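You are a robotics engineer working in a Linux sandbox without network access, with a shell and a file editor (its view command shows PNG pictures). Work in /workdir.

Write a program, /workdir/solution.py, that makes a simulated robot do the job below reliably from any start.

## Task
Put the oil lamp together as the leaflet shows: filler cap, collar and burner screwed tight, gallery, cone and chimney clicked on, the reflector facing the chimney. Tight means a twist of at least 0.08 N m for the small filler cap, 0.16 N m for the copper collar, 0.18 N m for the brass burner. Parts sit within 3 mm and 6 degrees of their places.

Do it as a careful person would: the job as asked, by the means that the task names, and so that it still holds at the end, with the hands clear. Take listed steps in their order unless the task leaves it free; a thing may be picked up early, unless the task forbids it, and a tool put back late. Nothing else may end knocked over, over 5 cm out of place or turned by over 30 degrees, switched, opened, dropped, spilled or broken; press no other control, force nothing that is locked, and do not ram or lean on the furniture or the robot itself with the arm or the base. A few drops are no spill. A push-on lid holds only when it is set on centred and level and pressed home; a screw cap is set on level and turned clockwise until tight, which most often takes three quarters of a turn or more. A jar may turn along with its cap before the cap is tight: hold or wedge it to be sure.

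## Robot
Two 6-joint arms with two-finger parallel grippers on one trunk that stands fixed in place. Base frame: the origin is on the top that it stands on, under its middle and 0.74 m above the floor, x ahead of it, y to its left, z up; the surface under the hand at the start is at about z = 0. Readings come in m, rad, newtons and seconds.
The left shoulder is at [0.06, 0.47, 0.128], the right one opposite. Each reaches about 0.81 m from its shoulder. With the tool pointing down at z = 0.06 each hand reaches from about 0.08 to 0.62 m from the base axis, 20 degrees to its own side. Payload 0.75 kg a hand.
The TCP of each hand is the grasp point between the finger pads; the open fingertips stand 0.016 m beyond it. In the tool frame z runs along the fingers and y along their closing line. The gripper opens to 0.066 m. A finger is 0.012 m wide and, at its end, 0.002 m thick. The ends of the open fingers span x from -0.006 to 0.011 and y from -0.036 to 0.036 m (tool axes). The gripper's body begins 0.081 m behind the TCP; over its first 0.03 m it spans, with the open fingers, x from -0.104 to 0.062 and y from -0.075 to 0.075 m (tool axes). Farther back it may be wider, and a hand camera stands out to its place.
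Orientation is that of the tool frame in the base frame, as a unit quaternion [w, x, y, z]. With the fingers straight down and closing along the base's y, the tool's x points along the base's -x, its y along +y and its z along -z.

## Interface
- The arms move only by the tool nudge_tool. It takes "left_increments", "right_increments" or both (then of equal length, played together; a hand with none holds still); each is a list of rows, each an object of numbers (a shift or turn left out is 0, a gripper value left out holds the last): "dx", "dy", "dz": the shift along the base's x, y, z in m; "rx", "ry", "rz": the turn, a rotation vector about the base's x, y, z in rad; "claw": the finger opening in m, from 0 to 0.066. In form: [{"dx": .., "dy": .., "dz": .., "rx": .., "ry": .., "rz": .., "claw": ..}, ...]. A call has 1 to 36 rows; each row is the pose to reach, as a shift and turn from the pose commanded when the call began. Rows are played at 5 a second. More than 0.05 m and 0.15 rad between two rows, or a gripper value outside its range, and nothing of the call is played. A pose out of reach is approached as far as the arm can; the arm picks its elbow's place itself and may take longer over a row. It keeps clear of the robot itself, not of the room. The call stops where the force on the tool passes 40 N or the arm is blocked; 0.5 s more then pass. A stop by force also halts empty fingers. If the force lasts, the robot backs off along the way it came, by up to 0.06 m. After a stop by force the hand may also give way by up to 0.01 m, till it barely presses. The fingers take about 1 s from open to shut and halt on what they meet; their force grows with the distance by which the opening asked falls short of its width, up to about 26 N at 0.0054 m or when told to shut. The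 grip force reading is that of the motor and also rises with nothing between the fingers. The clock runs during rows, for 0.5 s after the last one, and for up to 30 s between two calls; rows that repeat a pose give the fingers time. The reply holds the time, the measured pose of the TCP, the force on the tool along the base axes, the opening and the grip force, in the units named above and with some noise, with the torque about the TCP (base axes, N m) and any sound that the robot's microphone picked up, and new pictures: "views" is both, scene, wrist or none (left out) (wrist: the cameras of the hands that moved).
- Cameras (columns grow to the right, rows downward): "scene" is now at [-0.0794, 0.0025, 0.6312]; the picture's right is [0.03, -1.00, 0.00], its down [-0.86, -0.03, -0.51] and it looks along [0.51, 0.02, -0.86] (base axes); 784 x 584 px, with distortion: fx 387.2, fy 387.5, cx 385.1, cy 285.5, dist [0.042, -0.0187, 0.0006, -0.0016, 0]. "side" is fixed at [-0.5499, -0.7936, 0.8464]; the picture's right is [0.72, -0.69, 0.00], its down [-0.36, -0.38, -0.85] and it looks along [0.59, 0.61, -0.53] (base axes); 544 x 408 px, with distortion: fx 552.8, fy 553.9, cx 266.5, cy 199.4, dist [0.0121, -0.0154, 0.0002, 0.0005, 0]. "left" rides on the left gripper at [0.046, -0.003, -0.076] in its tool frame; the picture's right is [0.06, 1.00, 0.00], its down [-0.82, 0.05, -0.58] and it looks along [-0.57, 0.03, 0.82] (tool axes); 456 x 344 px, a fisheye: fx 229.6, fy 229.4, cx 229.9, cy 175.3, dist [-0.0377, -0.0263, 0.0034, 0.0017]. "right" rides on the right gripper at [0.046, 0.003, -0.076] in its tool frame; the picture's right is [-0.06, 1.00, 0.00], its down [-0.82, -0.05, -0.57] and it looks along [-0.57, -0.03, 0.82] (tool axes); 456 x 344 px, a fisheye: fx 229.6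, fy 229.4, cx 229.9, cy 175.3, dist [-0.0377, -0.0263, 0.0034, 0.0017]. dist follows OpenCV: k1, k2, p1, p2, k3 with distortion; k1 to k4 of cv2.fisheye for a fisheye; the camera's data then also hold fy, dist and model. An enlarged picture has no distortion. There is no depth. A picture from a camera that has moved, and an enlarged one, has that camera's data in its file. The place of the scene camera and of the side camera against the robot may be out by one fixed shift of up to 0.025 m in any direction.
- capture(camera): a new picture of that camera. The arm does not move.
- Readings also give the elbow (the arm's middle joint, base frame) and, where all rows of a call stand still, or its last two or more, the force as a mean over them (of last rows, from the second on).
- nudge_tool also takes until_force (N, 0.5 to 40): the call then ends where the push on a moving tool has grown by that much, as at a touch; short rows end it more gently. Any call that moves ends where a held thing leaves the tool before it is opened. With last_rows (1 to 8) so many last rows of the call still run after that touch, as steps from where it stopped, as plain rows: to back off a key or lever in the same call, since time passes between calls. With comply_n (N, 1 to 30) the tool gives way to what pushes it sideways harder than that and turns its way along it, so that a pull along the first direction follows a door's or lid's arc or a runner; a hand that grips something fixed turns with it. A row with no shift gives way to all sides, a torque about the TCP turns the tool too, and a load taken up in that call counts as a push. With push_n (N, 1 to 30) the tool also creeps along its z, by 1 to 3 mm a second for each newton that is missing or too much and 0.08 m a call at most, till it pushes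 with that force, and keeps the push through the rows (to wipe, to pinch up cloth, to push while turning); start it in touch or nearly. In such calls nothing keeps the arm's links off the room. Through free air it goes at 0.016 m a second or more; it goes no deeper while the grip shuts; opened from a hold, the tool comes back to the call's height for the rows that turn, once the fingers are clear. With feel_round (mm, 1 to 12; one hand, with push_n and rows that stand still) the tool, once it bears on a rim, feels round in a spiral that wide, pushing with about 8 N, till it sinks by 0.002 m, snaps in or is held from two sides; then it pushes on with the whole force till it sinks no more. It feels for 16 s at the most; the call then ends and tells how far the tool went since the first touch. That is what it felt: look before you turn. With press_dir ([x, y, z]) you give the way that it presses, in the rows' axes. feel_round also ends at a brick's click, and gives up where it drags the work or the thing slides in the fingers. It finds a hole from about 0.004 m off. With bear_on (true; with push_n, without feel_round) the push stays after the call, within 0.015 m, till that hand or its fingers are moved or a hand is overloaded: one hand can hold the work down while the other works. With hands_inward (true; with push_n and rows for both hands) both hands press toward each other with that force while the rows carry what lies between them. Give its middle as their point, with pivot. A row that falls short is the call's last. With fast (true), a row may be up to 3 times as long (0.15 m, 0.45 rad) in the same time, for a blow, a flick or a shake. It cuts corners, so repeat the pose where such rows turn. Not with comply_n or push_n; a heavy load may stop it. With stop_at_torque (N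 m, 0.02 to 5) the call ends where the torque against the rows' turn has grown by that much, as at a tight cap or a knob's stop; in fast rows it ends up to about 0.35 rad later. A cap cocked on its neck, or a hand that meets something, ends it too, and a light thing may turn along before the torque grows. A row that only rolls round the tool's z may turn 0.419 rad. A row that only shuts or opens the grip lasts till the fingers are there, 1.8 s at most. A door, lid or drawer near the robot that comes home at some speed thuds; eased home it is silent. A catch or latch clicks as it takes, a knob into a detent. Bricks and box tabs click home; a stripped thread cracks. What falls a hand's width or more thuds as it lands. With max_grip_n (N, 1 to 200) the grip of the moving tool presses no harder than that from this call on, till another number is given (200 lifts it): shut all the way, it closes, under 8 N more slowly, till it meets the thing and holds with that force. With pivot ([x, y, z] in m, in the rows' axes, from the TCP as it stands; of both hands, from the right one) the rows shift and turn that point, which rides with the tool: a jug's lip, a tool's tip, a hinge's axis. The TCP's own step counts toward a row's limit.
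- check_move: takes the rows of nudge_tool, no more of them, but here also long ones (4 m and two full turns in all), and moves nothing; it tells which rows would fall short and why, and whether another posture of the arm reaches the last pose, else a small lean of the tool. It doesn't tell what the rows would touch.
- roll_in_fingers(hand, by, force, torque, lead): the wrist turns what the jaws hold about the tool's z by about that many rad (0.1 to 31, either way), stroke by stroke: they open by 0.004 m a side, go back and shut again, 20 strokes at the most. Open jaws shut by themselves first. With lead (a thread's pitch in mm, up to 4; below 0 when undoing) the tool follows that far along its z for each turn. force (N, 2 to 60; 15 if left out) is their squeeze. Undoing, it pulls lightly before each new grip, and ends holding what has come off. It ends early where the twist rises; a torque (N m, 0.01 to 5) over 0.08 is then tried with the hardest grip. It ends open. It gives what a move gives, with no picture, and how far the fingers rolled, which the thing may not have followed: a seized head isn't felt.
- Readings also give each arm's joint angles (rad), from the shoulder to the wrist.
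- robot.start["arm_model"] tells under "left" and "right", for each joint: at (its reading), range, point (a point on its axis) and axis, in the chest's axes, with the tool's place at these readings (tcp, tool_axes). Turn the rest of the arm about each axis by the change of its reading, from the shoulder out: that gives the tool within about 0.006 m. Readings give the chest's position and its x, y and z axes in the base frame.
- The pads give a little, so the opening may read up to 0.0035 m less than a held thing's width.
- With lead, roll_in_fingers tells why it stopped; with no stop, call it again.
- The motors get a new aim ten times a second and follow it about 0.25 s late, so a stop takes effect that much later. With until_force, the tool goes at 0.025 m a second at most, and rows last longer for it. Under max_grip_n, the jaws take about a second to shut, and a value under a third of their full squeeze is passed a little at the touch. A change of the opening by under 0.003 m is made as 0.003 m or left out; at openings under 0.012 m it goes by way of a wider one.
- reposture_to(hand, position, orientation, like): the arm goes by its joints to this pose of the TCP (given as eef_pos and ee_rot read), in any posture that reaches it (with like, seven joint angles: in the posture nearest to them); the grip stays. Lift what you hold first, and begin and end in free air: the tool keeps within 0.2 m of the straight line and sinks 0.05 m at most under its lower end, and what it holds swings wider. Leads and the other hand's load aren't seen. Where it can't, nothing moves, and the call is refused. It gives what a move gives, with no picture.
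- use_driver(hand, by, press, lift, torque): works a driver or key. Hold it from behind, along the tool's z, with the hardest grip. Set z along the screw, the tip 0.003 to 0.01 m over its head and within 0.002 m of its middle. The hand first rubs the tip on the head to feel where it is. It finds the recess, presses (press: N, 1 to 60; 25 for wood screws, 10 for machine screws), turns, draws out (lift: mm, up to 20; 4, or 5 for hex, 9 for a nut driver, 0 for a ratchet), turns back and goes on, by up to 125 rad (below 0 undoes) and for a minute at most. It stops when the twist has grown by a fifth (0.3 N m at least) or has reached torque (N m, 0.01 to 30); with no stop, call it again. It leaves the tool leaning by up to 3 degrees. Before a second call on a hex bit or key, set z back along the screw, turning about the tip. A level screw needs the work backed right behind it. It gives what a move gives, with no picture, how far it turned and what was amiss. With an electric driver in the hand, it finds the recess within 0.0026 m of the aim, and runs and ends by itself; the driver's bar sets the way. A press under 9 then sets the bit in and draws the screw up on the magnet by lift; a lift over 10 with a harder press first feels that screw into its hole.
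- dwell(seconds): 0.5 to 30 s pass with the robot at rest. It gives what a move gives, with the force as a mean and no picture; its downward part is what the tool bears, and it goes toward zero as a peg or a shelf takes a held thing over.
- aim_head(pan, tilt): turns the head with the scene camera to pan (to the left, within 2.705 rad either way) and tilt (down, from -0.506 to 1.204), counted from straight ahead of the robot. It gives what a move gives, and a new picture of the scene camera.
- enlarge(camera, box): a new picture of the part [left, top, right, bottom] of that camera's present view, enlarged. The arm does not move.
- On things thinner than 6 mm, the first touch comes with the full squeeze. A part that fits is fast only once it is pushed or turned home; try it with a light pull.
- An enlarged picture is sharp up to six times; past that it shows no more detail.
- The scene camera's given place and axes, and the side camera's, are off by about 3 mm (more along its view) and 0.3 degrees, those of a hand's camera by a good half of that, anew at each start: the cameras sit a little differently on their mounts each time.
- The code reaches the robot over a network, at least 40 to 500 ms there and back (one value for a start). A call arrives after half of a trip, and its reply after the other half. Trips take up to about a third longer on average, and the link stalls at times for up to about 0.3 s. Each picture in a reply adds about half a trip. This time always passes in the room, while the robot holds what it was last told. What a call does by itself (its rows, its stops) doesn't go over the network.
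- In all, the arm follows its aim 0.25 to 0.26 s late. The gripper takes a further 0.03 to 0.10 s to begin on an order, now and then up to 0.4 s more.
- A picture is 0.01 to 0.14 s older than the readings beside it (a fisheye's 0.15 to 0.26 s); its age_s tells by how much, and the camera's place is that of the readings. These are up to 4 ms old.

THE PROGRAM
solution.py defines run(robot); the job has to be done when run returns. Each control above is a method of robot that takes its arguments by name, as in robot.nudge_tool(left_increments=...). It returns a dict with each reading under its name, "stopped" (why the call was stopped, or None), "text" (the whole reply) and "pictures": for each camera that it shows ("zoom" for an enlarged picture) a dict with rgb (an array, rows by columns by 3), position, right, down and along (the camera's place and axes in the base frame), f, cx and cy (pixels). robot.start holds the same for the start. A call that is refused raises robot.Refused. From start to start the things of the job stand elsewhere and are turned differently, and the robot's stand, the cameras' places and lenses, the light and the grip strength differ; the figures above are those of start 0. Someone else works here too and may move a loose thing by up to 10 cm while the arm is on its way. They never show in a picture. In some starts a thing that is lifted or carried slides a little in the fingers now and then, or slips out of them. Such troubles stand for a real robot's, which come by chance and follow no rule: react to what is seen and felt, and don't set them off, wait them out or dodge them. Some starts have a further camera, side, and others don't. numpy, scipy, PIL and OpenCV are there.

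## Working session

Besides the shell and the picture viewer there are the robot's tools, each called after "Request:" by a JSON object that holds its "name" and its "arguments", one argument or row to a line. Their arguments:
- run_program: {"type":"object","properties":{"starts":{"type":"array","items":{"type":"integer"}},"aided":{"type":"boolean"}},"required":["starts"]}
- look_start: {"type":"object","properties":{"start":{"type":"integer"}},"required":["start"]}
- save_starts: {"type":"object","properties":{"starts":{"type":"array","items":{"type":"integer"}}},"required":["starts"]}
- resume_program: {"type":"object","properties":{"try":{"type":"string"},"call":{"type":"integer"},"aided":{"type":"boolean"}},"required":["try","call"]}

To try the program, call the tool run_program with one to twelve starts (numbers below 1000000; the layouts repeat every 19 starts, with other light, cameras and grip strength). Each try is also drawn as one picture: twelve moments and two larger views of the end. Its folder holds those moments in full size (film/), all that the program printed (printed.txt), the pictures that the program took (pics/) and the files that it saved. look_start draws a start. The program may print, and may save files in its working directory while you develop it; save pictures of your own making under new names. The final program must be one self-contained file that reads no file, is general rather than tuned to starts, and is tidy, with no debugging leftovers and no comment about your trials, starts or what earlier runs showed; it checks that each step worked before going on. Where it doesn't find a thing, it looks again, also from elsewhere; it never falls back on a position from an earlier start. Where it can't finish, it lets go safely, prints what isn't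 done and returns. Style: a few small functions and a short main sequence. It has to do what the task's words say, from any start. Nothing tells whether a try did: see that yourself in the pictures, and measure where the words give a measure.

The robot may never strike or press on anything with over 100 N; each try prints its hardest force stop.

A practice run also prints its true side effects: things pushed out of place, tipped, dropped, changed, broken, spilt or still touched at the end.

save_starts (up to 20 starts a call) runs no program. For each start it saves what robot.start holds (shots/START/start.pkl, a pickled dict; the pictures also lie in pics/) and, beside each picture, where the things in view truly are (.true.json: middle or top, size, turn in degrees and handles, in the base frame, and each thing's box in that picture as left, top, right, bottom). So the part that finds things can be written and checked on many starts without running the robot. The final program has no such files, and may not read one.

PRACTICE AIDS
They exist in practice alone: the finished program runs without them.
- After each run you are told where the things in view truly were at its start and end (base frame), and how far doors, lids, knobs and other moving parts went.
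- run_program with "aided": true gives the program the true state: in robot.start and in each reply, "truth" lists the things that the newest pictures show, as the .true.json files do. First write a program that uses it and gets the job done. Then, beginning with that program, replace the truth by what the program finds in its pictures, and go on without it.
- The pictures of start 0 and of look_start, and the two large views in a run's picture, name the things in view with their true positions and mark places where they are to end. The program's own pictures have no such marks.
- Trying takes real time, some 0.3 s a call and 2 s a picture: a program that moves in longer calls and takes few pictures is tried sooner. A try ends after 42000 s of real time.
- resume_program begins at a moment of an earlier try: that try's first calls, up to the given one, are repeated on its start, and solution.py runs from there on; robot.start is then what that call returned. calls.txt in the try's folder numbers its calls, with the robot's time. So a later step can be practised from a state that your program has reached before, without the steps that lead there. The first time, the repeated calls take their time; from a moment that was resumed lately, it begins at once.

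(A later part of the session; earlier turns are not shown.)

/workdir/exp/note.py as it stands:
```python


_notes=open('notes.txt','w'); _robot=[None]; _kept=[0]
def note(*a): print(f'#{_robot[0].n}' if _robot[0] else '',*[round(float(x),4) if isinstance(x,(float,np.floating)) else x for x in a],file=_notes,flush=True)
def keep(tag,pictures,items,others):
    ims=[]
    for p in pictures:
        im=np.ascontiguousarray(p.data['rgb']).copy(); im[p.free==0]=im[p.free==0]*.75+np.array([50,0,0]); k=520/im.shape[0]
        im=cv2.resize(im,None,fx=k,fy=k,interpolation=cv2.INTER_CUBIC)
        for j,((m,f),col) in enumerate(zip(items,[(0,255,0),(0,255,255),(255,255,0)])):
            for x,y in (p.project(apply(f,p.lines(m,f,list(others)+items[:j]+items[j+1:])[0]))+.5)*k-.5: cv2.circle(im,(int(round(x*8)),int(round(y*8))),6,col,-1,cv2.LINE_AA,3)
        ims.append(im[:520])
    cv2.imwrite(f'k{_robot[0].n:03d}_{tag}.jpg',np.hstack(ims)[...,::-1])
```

```bash
cd /workdir; wc -l src/*.py exp/*.py; cat mk.sh; cat src/10_geom.py src/20_arm.py
```

```text
  130 src/10_geom.py
  155 src/20_arm.py
  119 src/30_shapes.py
   59 src/35_models.py
  144 src/40_vision.py
  118 src/50_room.py
  163 src/60_survey.py
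  107 src/65_calib.py
  155 src/70_plan.py
  240 src/80_work.py
   71 exp/base.py
   19 exp/e1.py
   12 exp/e10.py
    6 exp/e11.py
   17 exp/e12.py
   19 exp/e13.py
   12 exp/e14.py
   21 exp/e15.py
    9 exp/e16.py
   17 exp/e17.py
    6 exp/e18.py
   13 exp/e19.py
   26 exp/e2.py
   10 exp/e3.py
   18 exp/e4.py
   30 exp/e5.py
   22 exp/e6.py
   17 exp/e7.py
   12 exp/e8.py
   18 exp/e9.py
   33 exp/kin.py
   46 exp/log.py
   13 exp/note.py
 1857 total
# usage: mk.sh eN [checkpoint file]
cat src/*.py exp/note.py exp/log.py exp/$1.py > solution.py
if [ -n "$2" ]; then python -c "
import base64,pickle,sys
b=open('$2','rb').read(); print('resume at call',pickle.loads(b)['n'],file=sys.stderr); print('CKPT=',base64.b64encode(b))" >> solution.py; fi
python -m py_compile solution.py
from dataclasses import dataclass, field
from functools import cached_property
from itertools import product

import cv2
import numpy as np
from scipy.optimize import least_squares
from scipy.sparse.csgraph import dijkstra
from scipy.spatial.distance import cdist
from scipy.spatial.transform import Rotation

MM = 0.001
DEG = np.pi / 180
UP = np.array([0.0, 0.0, 1.0])


class Trouble(Exception):
    """A step did not come out as it should."""


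# ---------------------------------------------------------------- poses

def pose(position=(0, 0, 0), rotation=np.eye(3)):
    out = np.eye(4)
    out[:3, :3], out[:3, 3] = rotation, position
    return out


def shift(x=0.0, y=0.0, z=0.0):
    return pose((x, y, z))


def turn(x=0.0, y=0.0, z=0.0):
    return pose(rotation=cv2.Rodrigues(np.array([x, y, z], float))[0])


def inv(frame):
    return pose(-frame[:3, :3].T @ frame[:3, 3], frame[:3, :3].T)


def apply(frame, points):
    return np.asarray(points) @ frame[:3, :3].T + frame[:3, 3]


def change(new, old):
    """The shift and rotation vector, along the base axes, from one pose to another."""
    return np.r_[new[:3, 3] - old[:3, 3], Rotation.from_matrix(new[:3, :3] @ old[:3, :3].T).as_rotvec()]


def changed(frame, step):
    return pose(frame[:3, 3] + step[:3], turn(*step[3:])[:3, :3] @ frame[:3, :3])


def size(vector):
    return float(np.linalg.norm(vector))


def wrap(angle):
    return (angle + np.pi) % (2 * np.pi) - np.pi


def heading(frame):
    return np.arctan2(frame[1, 0], frame[0, 0])


def lean(frame):
    return np.arccos(np.clip(frame[2, 2], -1, 1))


def standing(x, y, yaw=0.0, z=0.0):
    return shift(x, y, z) @ turn(z=yaw)


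# ---------------------------------------------------------------- kinematics

UPPER_ARM, FOREARM, HAND_LENGTH, ELBOW_SET = 0.306, 0.3, 0.1998, 0.1959
JOINT_LOW = np.array([-3.054, -1.815, 0.035, -3.054, -1.832, -3.054])
JOINT_HIGH = np.array([3.054, 1.221, 3.106, 3.054, 2.199, 3.054])


def shoulder(side):
    """side is 1 for the left arm and -1 for the right one."""
    return np.array([0.06, 0.47 * side, 0.128])


def links(side, q):
    """The frames of the upper arm, the forearm and the tool."""
    upper = pose(shoulder(side)) @ turn(z=-side * q[0]) @ turn(y=q[1] + ELBOW_SET)
    fore = upper @ shift(z=UPPER_ARM) @ turn(y=q[2] - ELBOW_SET)
    wrist = fore @ shift(z=FOREARM) @ turn(z=-side * q[3]) @ turn(y=q[4])
    return upper, fore, wrist @ turn(z=-side * q[5]) @ shift(z=HAND_LENGTH)


def forward(side, q):
    return links(side, q)[2]


def jacobian(side, q, point=(0, 0, 0)):
    here = forward(side, q) @ pose(point)
    return np.stack([change(forward(side, q + d) @ pose(point), here) for d in np.eye(6) * 1e-4], 1) / 1e-4


def inverse(side, tool, margin=0.1):
    """The joint angles of a tool pose, elbow up, or None where a joint would be too near its end."""
    to_wrist = tool[:3, 3] - HAND_LENGTH * tool[:3, 2] - shoulder(side)
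    span = size(to_wrist)
    if not 0.1 < span < UPPER_ARM + FOREARM - 0.1 * margin:
        return None
    azimuth = np.arctan2(to_wrist[1], to_wrist[0])
    pitch = np.arccos(to_wrist[2] / span)
    upper = pitch - np.arccos((UPPER_ARM ** 2 + span ** 2 - FOREARM ** 2) / (2 * UPPER_ARM * span))
    fore = pitch + np.arccos((FOREARM ** 2 + span ** 2 - UPPER_ARM ** 2) / (2 * FOREARM * span))
    m = (turn(z=azimuth) @ turn(y=fore)).T @ tool
    q = np.array([-side * azimuth, upper - ELBOW_SET, fore - upper + ELBOW_SET, -side * np.arctan2(m[1, 2], m[0, 2]),
                  lean(m), -side * np.arctan2(m[2, 1], -m[2, 0])])
    inside = (q > JOINT_LOW + margin).all() and (q < JOINT_HIGH - margin).all()
    return q if inside and q[4] > 3 * margin else None


def gravity_load(side, q):
    """The torque of the arm's own weight on each joint, roughly."""
    upper, fore, tool = links(side, q)
    wrist = apply(tool, [0, 0, -HAND_LENGTH])
    weights = [(apply(upper, [0, 0, 0.15]), 8.0), (apply(fore, [0, 0, 0.15]), 9.0), (apply(tool, [0, 0, -0.11]), 8.5)]
    bend = np.cross(fore[:3, 2], tool[:3, 2])
    joints = [(upper[:3, 3], upper[:3, 1], 0), (fore[:3, 3], upper[:3, 1], 1),
              (wrist, -side * fore[:3, 2], 2), (wrist, bend / (size(bend) + 1e-9), 2)]
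    load = [sum(np.cross(at - origin, -weight * UP) @ axis for at, weight in weights[first:])
            for origin, axis, first in joints]
    return np.r_[0.0, load, 0.0]


# ---------------------------------------------------------------- the arms

OPEN = 0.066
BACK_OFF = shift(z=-0.05)
SAG = np.array([0, 3.6, 2.3, 12, 5, 0]) * 1e-3           # rad of droop for each N m of load
DEAD_BAND = np.array([2.5, 11, 4.5, 2, 2.5, 3]) * 1e-3         # rad that a joint trails its command by friction
RUN_UP = np.array([9, 36, 32, 9, 20, 10]) * 1e-3            # rad that surely take a joint through its friction
GIVE = np.array([12.5, 3.8, 3.7, 24, 13.5, 110]) * 1e-3  # rad that a joint yields to each N m


class Arm:
    """One arm. Its poses are true ones: the readings with the calibrated joint offsets added."""

    def __init__(self, robot, name):
        self.robot, self.name, self.side = robot, name, 1 if name == "left" else -1
        self.offsets = np.zeros(6)
        self.bias = np.zeros(6)          # what the commands have lately needed beyond the known droop
        self.way = np.zeros(6)           # the side from which each joint came at the last exact move
        self.clicked = False             # whether a click has been heard since this was last cleared
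        self.take(robot.start)
        self.command = self.aim_for(self.q)
        self.lens = robot.start["pictures"][name]
        self.mount = inv(self.tool) @ camera_frame(self.lens)
        self.load = None                 # the name of the held thing and its frame in the tool's

    def take(self, reply):
        self.reply = reply
        self.angles = list(reply[self.name + "_joint angles"])
        angles = np.delete(self.angles, 2)
        miss = np.r_[reply[self.name + "_eef_pos"] - forward(self.side, angles)[:3, 3], 0, 0, 0]
        rows = jacobian(self.side, angles)[:3]
        self.read = angles + rows.T @ np.linalg.solve(rows @ rows.T + 0.01 * np.eye(3), miss[:3])
        self.opening = reply[self.name + "_opening"]
        self.force = np.array(reply.get(self.name + "_mean force", reply[self.name + "_force"]))
        self.moment = np.array(reply[self.name + "_moment"])
        self.clicked |= any(sound in str(reply.get("heard")) for sound in ("snap", "click"))

    @property
    def q(self):
        return self.read + self.offsets

    @property
    def tool(self):
        return forward(self.side, self.q)

    def aim_for(self, q):
        """The command that takes the joints to q, friction aside."""
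        return q - self.offsets - SAG * gravity_load(self.side, q) + self.bias

    def play(self, commands, claw=None, may_stop=False, **options):
        """Send joint commands as rows. Returns whether all of them were played."""
        commands, done = list(commands), True
        while commands and done:
            batch, commands = commands[:36], commands[36:]
            start = forward(self.side, self.command)
            rows = [dict(zip(("dx", "dy", "dz", "rx", "ry", "rz"), change(forward(self.side, q), start).tolist()))
                    for q in batch]
            if claw is not None:
                rows = [dict(row, claw=float(claw)) for row in rows]
            self.take(self.robot.nudge_tool(**{self.name + "_increments": rows}, **options))
            self.command = batch[-1]
            done = self.reply["stopped"] is None and not any("out of reach" in key for key in self.reply)
        if not done:
            self.command = self.read.copy()
            if not may_stop:
                raise Trouble(f"the {self.name} hand was stopped: {self.reply['stopped'] or 'out of reach'}")
        return done

    def restate(self):
        """Give the motors their command outright: at first, and after a stop, it is known only roughly."""
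        tool = forward(self.side, self.command)
        self.take(self.robot.reposture_to(hand=self.name, position=tool[:3, 3].tolist(), like=self.angles,
                                          orientation=np.roll(Rotation.from_matrix(tool[:3, :3]).as_quat(), 1).tolist()))

    def ramp(self, start, end, step):
        """Joint commands from start to end, with the tool going step metres a row at most."""
        count = 1
        while True:
            path = [start + (end - start) * k / count for k in range(count + 1)]
            tools = [forward(self.side, q) for q in path]
            moves = np.array([change(b, a) for a, b in zip(tools, tools[1:])])
            need = max(np.linalg.norm(moves[:, :3], axis=1).max() / step, np.linalg.norm(moves[:, 3:], axis=1).max() / 0.14)
            if need <= 1:
                return path[1:]
            count = max(count + 1, int(count * need))

    def joints_for(self, tool):
        q = inverse(self.side, tool, margin=0.02)
        if q is None:
            raise Trouble(f"the {self.name} arm does not reach a pose")
        return q

    def settle(self, tool, point=(0, 0, 0), onward=-UP, within=0.7 * MM):
        """Go exactly to a pose. Each joint comes in the way that it will go onward, so its friction stays the same."""
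        q = self.joints_for(tool)
        rates = np.linalg.solve(jacobian(self.side, q), np.r_[onward, 0, 0, 0])
        self.way = np.where(rates < -0.15, -1, 1)
        run_up = self.way * np.maximum(0.016 * np.abs(rates), RUN_UP)
        for gain in (0.8, 0.6, 0.5, 0.4):
            end = self.aim_for(q) + self.way * DEAD_BAND
            self.play(self.ramp(self.command, end - run_up, 0.008) + [end - k * run_up for k in (1, 0.8, 0.6, 0.45, 0.3, 0.15, 0, 0)])
            self.bias += gain * (q - self.q)
            miss = apply(tool, point) - apply(self.tool, point)
            note("   settle", miss * 1000)
            if size(miss - 0.7 * (miss @ onward) * onward) < within:
                return

    def advance(self, tool, onward=-UP, step=0.003):
        """Go along a straight line to a pose. What stops the hand meets a push of about a newton a millimetre."""
        length = change(tool, self.tool)[:3] @ onward
        path = [self.joints_for(pose(-left * onward) @ tool) for left in np.linspace(length, 0, int(abs(length) / step) + 2)]
        rates = (path[-1] - path[0]) / (abs(length) + 1e-6)
        self.way = np.where(np.abs(rates) > 0.15, np.sign(rates), self.way)
        commands = [self.aim_for(q) + self.way * DEAD_BAND for q in path[1:]]
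        self.play(self.ramp(self.command, commands[0], 1.5 * step) + commands[1:] + commands[-1:])

    def press(self, newtons):
        """Bear straight down on what the hand holds or touches, and ease every other push off it."""
        excess = np.r_[self.force - newtons * UP, self.moment]
        end = self.command + GIVE * (jacobian(self.side, self.q).T @ excess)
        self.play(self.ramp(self.command, end, 0.004) + [end] * 3)

    def wrist_room(self, way):
        """How far the wrist can still roll, clockwise (1) or back (-1)."""
        return JOINT_HIGH[5] - 0.12 + way * self.side * self.read[5]

    def twist(self, angle, step, **options):
        """Roll the wrist, clockwise as the hand looks. Returns whether it got there."""
        count, steps = int(abs(angle) / step) + 1, np.eye(6)[5] * -self.side * angle
        return self.play([self.command + steps * k / count for k in range(1, count + 1)], may_stop=True, **options)

    def lift(self, height):
        self.advance(shift(z=height) @ self.tool, UP, 0.005)

    def back_off(self):
        self.advance(self.tool @ BACK_OFF, -self.tool[:3, 2], 0.007)

    def glide(self, tool, step=0.02):
        """Go to a pose in a straight line."""
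        start, way = self.tool, change(tool, self.tool)
        count = int(max(size(way[:3]) / 0.02, size(way[3:]) / 0.14)) + 1
        self.travel([self.joints_for(changed(start, way * k / count)) for k in range(1, count + 1)], step)

    def travel(self, waypoints, step=0.04, **options):
        """Go through free air by way of these joint angles."""
        path, start = [], self.command
        for q in waypoints:
            end = self.aim_for(q)
            path, start = path + self.ramp(start, end, step), end
        self.play(path + [start], **options)

    def grip(self, width):
        self.play([self.command] * 2, claw=width)
```

```bash
cd /workdir; cat src/30_shapes.py src/35_models.py src/40_vision.py
```

```text
# ---------------------------------------------------------------- shapes (sizes in mm)

class Lathe:
    """A body of revolution. Its outline runs up the outside; sharp lists the corners that show as lines."""
    CELL, BORDER = 0.25 * MM, 0.03

    def __init__(self, outline, sharp=(), at=np.eye(4), glass=False):
        self.outline, self.sharp, self.frame, self.glass = np.array(outline, float) * MM, sharp, at, glass
        self.low = np.array([0, self.outline[:, 1].min() - self.BORDER])
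        self.high = self.outline.max(0) + self.BORDER

    @cached_property
    def field(self):
        solid = np.zeros(((self.high - self.low) / self.CELL + 2).astype(int)[::-1], np.uint8)
        cv2.fillPoly(solid, [np.round((self.outline - self.low) / self.CELL).astype(np.int32)], 1)
        return (cv2.distanceTransform(1 - solid, cv2.DIST_L2, 5) - cv2.distanceTransform(solid, cv2.DIST_L2, 5)
                + solid) * self.CELL

    def distance(self, points):
        r, z = np.hypot(points[..., 0], points[..., 1]), points[..., 2]
        near_r, near_z = np.minimum(r, self.high[0]), np.clip(z, self.low[1], self.high[1])
        cell = self.field[((near_z - self.low[1]) / self.CELL + 0.5).astype(int), (near_r / self.CELL + 0.5).astype(int)]
        return cell + np.hypot(r - near_r, z - near_z)

    def edges(self, eye):
        """Points on the lines and outlines that face the eye, their tangents, and which of them show."""
        steps = np.diff(self.outline, axis=0)
        lengths = np.linalg.norm(steps, axis=1)
        normals = np.stack([steps[:, 1], -steps[:, 0]], 1) / lengths[:, None]
        found = []
        for i, (r, z) in enumerate(self.outline[1:-1], 1):
            angles = np.linspace(0, 2 * np.pi, 120 if r > 0.045 else 64 if r > 0.0145 else 40, endpoint=False)
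            c, s = np.cos(angles), np.sin(angles)
            a, b = (n[0] * (eye[0] * c + eye[1] * s - r) + n[1] * (eye[2] - z) > 0 for n in normals[i - 1:i + 1])
            shows = (a | b | self.glass) if i in self.sharp else a != b
            found.append((np.stack([r * c, r * s, z + 0 * c], 1), np.stack([-s, c, 0 * c], 1), shows))
        for start, step, length, normal in zip(self.outline, steps, lengths, normals):
            if step[1] > 1.5 * MM:
                count = 2 if length < 0.0055 else 5 if length < 0.0165 else 10
                r, z = (start + np.linspace(0, 1, 2 * count + 1)[1::2, None] * step).T
                cosine = (start[0] - normal[1] * (eye[2] - start[1]) / normal[0]) / (np.hypot(*eye[:2]) + 1e-9)
                for way in (1, -1):
                    angle = np.arctan2(eye[1], eye[0]) + way * np.arccos(np.clip(cosine, -1, 1))
                    c, s = np.cos(angle), np.sin(angle)
                    tangent = np.tile([step[0] * c, step[0] * s, step[1]] / length, (count, 1))
                    found.append((np.stack([r * c, r * s, z], 1), tangent, np.full(count, abs(cosine) < 1)))
        return [np.concatenate(column) for column in zip(*found)]

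    def skin(self):
        angles = np.linspace(0, 2 * np.pi, 12, endpoint=False)
        return np.array([(r * np.cos(a), r * np.sin(a), z) for r, z in self.outline if r > 0 for a in angles])


class Box:
    """A block. One of no height is only a drawn rectangle."""
    glass = False

    def __init__(self, xs, ys, zs, at=np.eye(4)):
        low, high = np.array([xs, ys, zs], float).T * MM
        self.frame, self.half = at @ pose((low + high) / 2), (high - low) / 2

    def distance(self, points):
        outside = np.abs(points) - self.half
        return np.linalg.norm(np.maximum(outside, 0), axis=-1) + np.minimum(outside.max(-1), 0)

    def edges(self, eye):
        points, tangents = [], []
        for axis in np.flatnonzero(self.half):
            count = 3 if self.half[axis] < 0.0035 else 6 if self.half[axis] < 0.025 else 20
            for corner in product((-1.0, 1.0), repeat=2):
                signs = np.insert(np.tile(corner, (count, 1)), axis, np.linspace(-1, 1, 2 * count + 1)[1::2], 1)
                if self.half[2] > 0 or signs[0, 2] > 0:
                    points.append(signs * self.half)
                    tangents.append(np.tile(np.eye(3)[axis], (count, 1)))
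        points = np.concatenate(points)
        return points, np.concatenate(tangents), np.ones(len(points), bool)

    def skin(self):
        return np.array(list(product(*(np.linspace(-h, h, 2 + int(h / 0.008)) for h in self.half))))


class Model:
    """Shapes that move as one, each with its frame."""

    def __init__(self, *shapes):
        self.pieces = [(shape.frame, shape) for shape in shapes]

    def joined(self, other, frame):
        both = Model()
        both.pieces = self.pieces + [(frame @ inner, shape) for inner, shape in other.pieces]
        return both

    @cached_property
    def skin(self):
        return np.concatenate([apply(frame, shape.skin()) for frame, shape in self.pieces])

    @cached_property
    def ball(self):
        middle = (self.skin.min(0) + self.skin.max(0)) / 2
        return middle, np.linalg.norm(self.skin - middle, axis=1).max()

    def distance(self, points, within=0.04, opaque=False):
        """How far points in the model's frame lie from it; farther off than within, it may tell too little."""
        middle, radius = self.ball
        result = np.linalg.norm(points - middle, axis=-1) - radius
        near = result < within
        if near.any():
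            result[near] = np.min([shape.distance(apply(inv(frame), points[near])) + (opaque and shape.glass)
                                   for frame, shape in self.pieces], 0)
        return result

    def edges(self, eye):
        found = []
        for frame, shape in self.pieces:
            points, tangents, shows = shape.edges(apply(inv(frame), eye))
            found.append((apply(frame, points), tangents @ frame[:3, :3].T, shows))
        return [np.concatenate(column) for column in zip(*found)]


# ---------------------------------------------------------------- the things

FILLER = shift(-0.0504, -0.0141)
MODELS = {
    "fount": Model(
        Lathe([(0, 0), (69, 0), (69, 2.8), (66.6, 2.8), (66.6, 38.3), (62.5, 46.9), (15, 53), (15, 66), (11, 66),
               (11, 10), (0, 10)], {2, 5, 7, 8}),
        Lathe([(0, 48), (8, 48), (8, 64), (5.9, 64), (5.9, 49), (0, 49)], {2, 3}, FILLER),
        Box((-12.9, 12.9), (62, 78.3), (4, 45.6)), Box((-8.8, 8.8), (70, 75.3), (45.6, 45.6))),
    "cap": Model(Lathe([(0, 0), (11.8, 0), (12.5, 1.2), (12.5, 19), (11.1, 20.4), (0, 20.4)], {4})),
    "collar": Model(Lathe([(0, 0), (19, 0), (20, 1.4), (20, 12.3), (19.1, 13.3), (13, 13.3), (13, 25.2), (12.2, 26),
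                           (8.5, 26), (8.5, 1), (0, 1)], {4, 5, 7, 8})),
    "wick": Model(Lathe([(0, 0), (5, 0), (5, 52), (6.6, 52), (7.9, 54), (7.9, 67), (11, 67), (11, 69), (6.5, 69),
                         (6.5, 94), (5, 95.5), (5, 101), (0, 101)], {3, 7, 8, 11})),
    "burner": Model(
        Lathe([(0, 0), (18, 0), (21.8, 4.7), (21.8, 22), (21.2, 23), (10.9, 23), (10.9, 32), (10, 33), (7.15, 33),
               (7.15, 1), (0, 1)], {4, 5, 7, 8}),
        Lathe([(0, 22), (1.2, 22), (1.2, 32.2), (5.9, 32.2), (5.9, 34.2), (0, 34.2)], {3, 4},
              shift(z=0.015) @ turn(y=np.pi / 2))),
    "gallery": Model(Lathe([(11.5, 0.1), (11.6, 0), (29.6, 0), (29.6, 8.7), (26.9, 8.7), (26.9, 2.5), (11.5, 2.5),
                            (11.5, 0)], {3, 4, 6})),
    "cone": Model(Lathe([(0, 0), (16, 0), (16, 19.5), (14.4, 25), (10.3, 29), (7, 31), (6.4, 31), (6.4, 1), (0, 1)],
                        {6})),
    "chimney": Model(Lathe([(0, 0), (24.6, 0), (25, 8), (25.5, 16), (28.2, 24), (31.1, 32), (34.3, 40), (36, 48),
                            (36.9, 56), (35.8, 66), (33.1, 78), (28.3, 92), (23.5, 108), (20.1, 128), (19.8, 150),
                            (0, 150)], {1, 14}, glass=True)),
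    "reflector": Model(
        Box((-7.9, 7.9), (-1.8, 1.8), (0, 110)),
        Lathe([(0, 1.1), (18, 2.2), (35, 5.2), (49.9, 9.5), (49.9, 10.3), (0, 3)], {3, 4},
              shift(z=0.1345) @ turn(x=np.pi / 2))),
    "holder": Model(Box((-77.5, 77.5), (-36, 36), (0, 5)), Box((-60.3, -32), (-14, 14), (5, 45)),
                    Box((10.6, 45.2), (-13.4, 13.4), (5, 31))),
    "leaflet": Model(Box((-212, 212), (0, 304), (-3, 0), turn(x=60 * DEG)), Box((-212, 212), (0, 190), (0, 3)),
                     Box((-212, 212), (120, 190), (0, 200))),
}
IN_HOLDER = {"wick": shift(-0.0462, 0, 0.005), "reflector": shift(0.0279, 0, 0.005) @ turn(x=1.7 * DEG)}

MAST = Model(Lathe([(0, 0), (56, 0), (56, 30), (50, 60), (42, 120), (0, 120)]),
             Lathe([(0, 0), (32, 0), (32, 450), (0, 450)], at=shift(z=0.1) @ turn(y=-17.5 * DEG)))
PLINTH = Model(Lathe([(0, 0), (110, 0), (110, 20), (80, 80), (60, 80), (60, 160), (0, 160)]),
               Box((-220, 0), (-55, 55), (0, 75)))
UPPER_LINK = Model(Box((-65, 30), (-45, 45), (-20, 330)))
FORE_LINK = Model(Box((-32, 32), (-40, 40), (-30, 325)))
PALM = Model(Box((-30, 30), (-76, 76), (-95, -70)), Box((36, 60), (-12, 12), (-88, -64)),
             Box((-110, -30), (-32, 32), (-135, -88)), Box((-32, 25), (-36, 36), (-200, -95)))
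WHOLE_HAND = PALM.joined(Model(Box((-31, 31), (-64, 64), (-70, 16))), np.eye(4))
TIP = 0.016


def finger(opening, way):
    """Points on one finger, in the tool's frame."""
    points = []
    for z in (16, 9, 0, -10, -21, -33, -45, -58, -70):
        back = min((16 - z) / 61, 1)
        points += [(x * (6 + 25 * back), way * (opening / MM / 2 + y * (2 + 28 * back)), z)
                   for x in (-1, -0.5, 0, 0.5, 1) for y in (0, 1)]
    return np.array(points) * MM


# ---------------------------------------------------------------- fitting shapes to pictures

def camera_frame(data):
    return pose(data["position"], np.stack([data["right"], data["down"], data["along"]], 1))


def project(data, frame, points):
    x, y, z = np.moveaxis(apply(inv(frame), points), -1, 0)
    k = data.get("dist")
    if data.get("model") == "fisheye":
        r = np.hypot(x, y) + 1e-12
        t = np.minimum(np.arctan2(r, z), 1.3)
        scale = t * (1 + k[0] * t ** 2 + k[1] * t ** 4 + k[2] * t ** 6 + k[3] * t ** 8) / r
    else:
        z = np.maximum(z, 0.005)
        r2 = np.minimum((x * x + y * y) / z ** 2, 2.0)
        scale = (1 if k is None else 1 + k[0] * r2 + k[1] * r2 ** 2) / z
    return np.stack([data["cx"] + data["f"] * x * scale, data["cy"] + data.get("fy", data["f"]) * y * scale], -1)


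class Picture:
    """A picture, the true frame of its camera, and convex bodies in front of everything else."""

    def __init__(self, data, frame, in_front=()):
        self.data, self.frame = data, frame
        self.image = cv2.GaussianBlur(data["rgb"].astype(np.float32), (0, 0), 0.8)
        self.free = np.zeros(self.image.shape[:2], np.uint8)
        self.free[4:-4, 4:-4] = cv2.erode((self.image.max(2) > 3).astype(np.uint8), np.ones((7, 7)))[4:-4, 4:-4]
        for corners in in_front:
            outline = cv2.convexHull(np.clip(self.project(corners), -3e3, 3e3).astype(np.int32))
            cv2.fillConvexPoly(self.free, outline, 0)
            cv2.polylines(self.free, [outline], True, 0, 5)

    @property
    def eye(self):
        return self.frame[:3, 3]

    def project(self, points):
        return project(self.data, self.frame, points)

    def shows(self, pixels):
        x, y = np.clip(np.round(pixels).astype(int), 0, np.array(self.free.shape[::-1]) - 1).T
        return self.free[y, x] > 0

    def pixel_size(self, point):
        return 1e-4 / size(self.project(point + 1e-4 * self.frame[:3, 0]) - self.project(point))

    def lines(self, model, frame, others=()):
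        """The model's edge points in view, in its own frame, with their tangents."""
        eye = apply(inv(frame), self.eye)
        points, tangents, shows = model.edges(eye)
        shows &= self.shows(self.project(apply(frame, points)))
        points, tangents = points[shows], tangents[shows]
        way = (eye - points) / np.linalg.norm(eye - points, axis=1)[:, None]
        rays = points[:, None] + way[:, None] * np.geomspace(0.7 * MM, 0.07, 36)[:, None]
        clear = model.distance(rays, opaque=True).min(1, initial=1) > -0.2 * MM
        rays = points[:, None] + way[:, None] * np.arange(0.002, min(size(eye), 0.25), 0.003)[:, None]
        for other, place in others:
            clear &= other.distance(apply(inv(place) @ frame, rays), opaque=True).min(1, initial=1) > 1 * MM
        return points[clear], tangents[clear]

    def pixels_and_normals(self, points, tangents):
        pixels = self.project(points)
        along = self.project(points + 1e-4 * tangents) - pixels
        return pixels, along[:, ::-1] * [-1, 1] / (np.linalg.norm(along, axis=1)[:, None] + 1e-12)

    def nearest_edges(self, pixels, normals, reach):
        """How far along each normal the best edge lies, and its contrast."""
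        steps = np.arange(-reach - 2, reach + 3)
        beside = np.array([-1.5, 0, 1.5])[:, None, None] * (normals[:, ::-1] * [-1, 1])[:, None, None]
        spots = (pixels[:, None, None] + steps[:, None] * normals[:, None, None] + beside).astype(np.float32)
        colours = cv2.remap(self.image, spots.reshape(-1, len(steps), 2), None, cv2.INTER_LINEAR,
                            borderMode=cv2.BORDER_REPLICATE).reshape(len(pixels), 3, -1, 3).mean(1)
        slope = np.linalg.norm(colours[:, 2:] - colours[:, :-2], axis=2)
        before, here, after = slope[:, :-2], slope[:, 1:-1], slope[:, 2:]
        contrast = np.where((here >= before) & (here > after), here / (colours[:, 2:-2].mean(2) + 30), 0)
        best = np.arange(len(pixels)), (np.sqrt(contrast) * np.exp(-1.4 * (steps[2:-2] / reach) ** 2)).argmax(1)
        peak = 0.5 * (before - after)[best] / np.minimum((before - 2 * here + after)[best], -1e-6)
        return steps[2:-2][best[1]] + np.clip(peak, -0.5, 0.5), contrast[best]

    @cached_property
    def edge_maps(self):
        """Edge strength for each of twelve directions of the normal."""
        smooth = cv2.GaussianBlur(self.image, (0, 0), 1.0)
        scale = 8 * 0.04 * (smooth.mean(2, keepdims=True) + 30)
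        gx, gy = cv2.Sobel(smooth, -1, 1, 0) / scale, cv2.Sobel(smooth, -1, 0, 1) / scale
        xx, xy, yy = (gx * gx).sum(2), (gx * gy).sum(2), (gy * gy).sum(2)
        slopes = [np.sqrt(np.abs(xx * np.cos(a) ** 2 + xy * np.sin(2 * a) + yy * np.sin(a) ** 2))
                  for a in np.arange(12) * np.pi / 12]
        strengths = [np.tanh(np.maximum(slopes[k] - 0.7 * slopes[k - 6], 0)) * self.free for k in range(12)]
        return [cv2.GaussianBlur(strength.astype(np.float32), (0, 0), 1.5) for strength in strengths]

    def slide(self, model, frame, radius, others=(), level=True):
        """Slide the model, level or across the view, by up to radius metres. Returns its best frame and the score."""
        points, tangents = self.lines(model, frame, others)
        if len(points) < 15:
            return frame, 0.0
        middle = apply(frame, points.mean(0))
        reach = int(min(radius / self.pixel_size(middle), 150)) + 1
        pixels, normals = self.pixels_and_normals(apply(frame, points), tangents @ frame[:3, :3].T)
        maps = [np.pad(edge_map, reach) for edge_map in self.edge_maps]
        bins = np.round(np.arctan2(normals[:, 1], normals[:, 0]) / np.pi * 12).astype(int) % 12
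        score = sum(maps[k][y:y + 2 * reach + 1, x:x + 2 * reach + 1]
                    for k, (x, y) in zip(bins, np.round(pixels).astype(int))) / len(points)
        offset = np.array(np.unravel_index(score.argmax(), score.shape))[::-1] - reach
        ways = np.eye(3)[:2] if level else np.linalg.svd([middle - self.eye])[2][1:]
        slopes = (self.project(middle + 1e-4 * ways) - self.project(middle)).T / 1e-4
        return pose(np.linalg.solve(slopes, offset) @ ways) @ frame, float(score.max())


class Fit:
    """Pull a model onto the edges of some pictures.

    doubt holds how far (m) and how much (rad) it may be from the guess, along and about the base axes.
    """

    def __init__(self, model, pictures, guess, doubt, others=(), start=None, reaches=(14, 11, 8, 6, 4, 3, 3)):
        self.frame = guess if start is None else start
        prior = np.diag(1 / np.asarray(doubt) ** 2)
        for reach in reaches:
            self.information, pull, matches = np.zeros((6, 6)), np.zeros(6), [np.zeros(0, bool)]
            for picture in pictures:
                points, tangents = picture.lines(model, self.frame, others)
                if len(points):
                    slopes, offsets, contrast = self.measure(picture, points, tangents, reach)
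                    spread = max(0.5, reach / 4)
                    weights = np.clip((contrast - 0.03) / 0.1, 0, 1) / (spread ** 2 + offsets ** 2) / 3
                    self.information += slopes.T @ (slopes * weights[:, None])
                    pull += slopes.T @ (weights * offsets)
                    matches.append((np.abs(offsets) < 1.2) & (contrast > 0.04))
            pull -= prior @ change(self.frame, guess)
            self.frame = changed(self.frame, np.linalg.solve(self.information + prior, pull))
        matches = np.concatenate(matches)
        self.match = matches.sum() / max(len(matches), 40)

    def measure(self, picture, points, tangents, reach):
        points = apply(self.frame, points)
        pixels, normals = picture.pixels_and_normals(points, tangents @ self.frame[:3, :3].T)
        moves = np.stack([((picture.project(points + 1e-4 * axis) - pixels) * normals).sum(1) / 1e-4
                          for axis in np.eye(3)], 1)
        slopes = np.hstack([moves, np.cross(points - self.frame[:3, 3], moves)])
        return slopes, *picture.nearest_edges(pixels, normals, reach)
```

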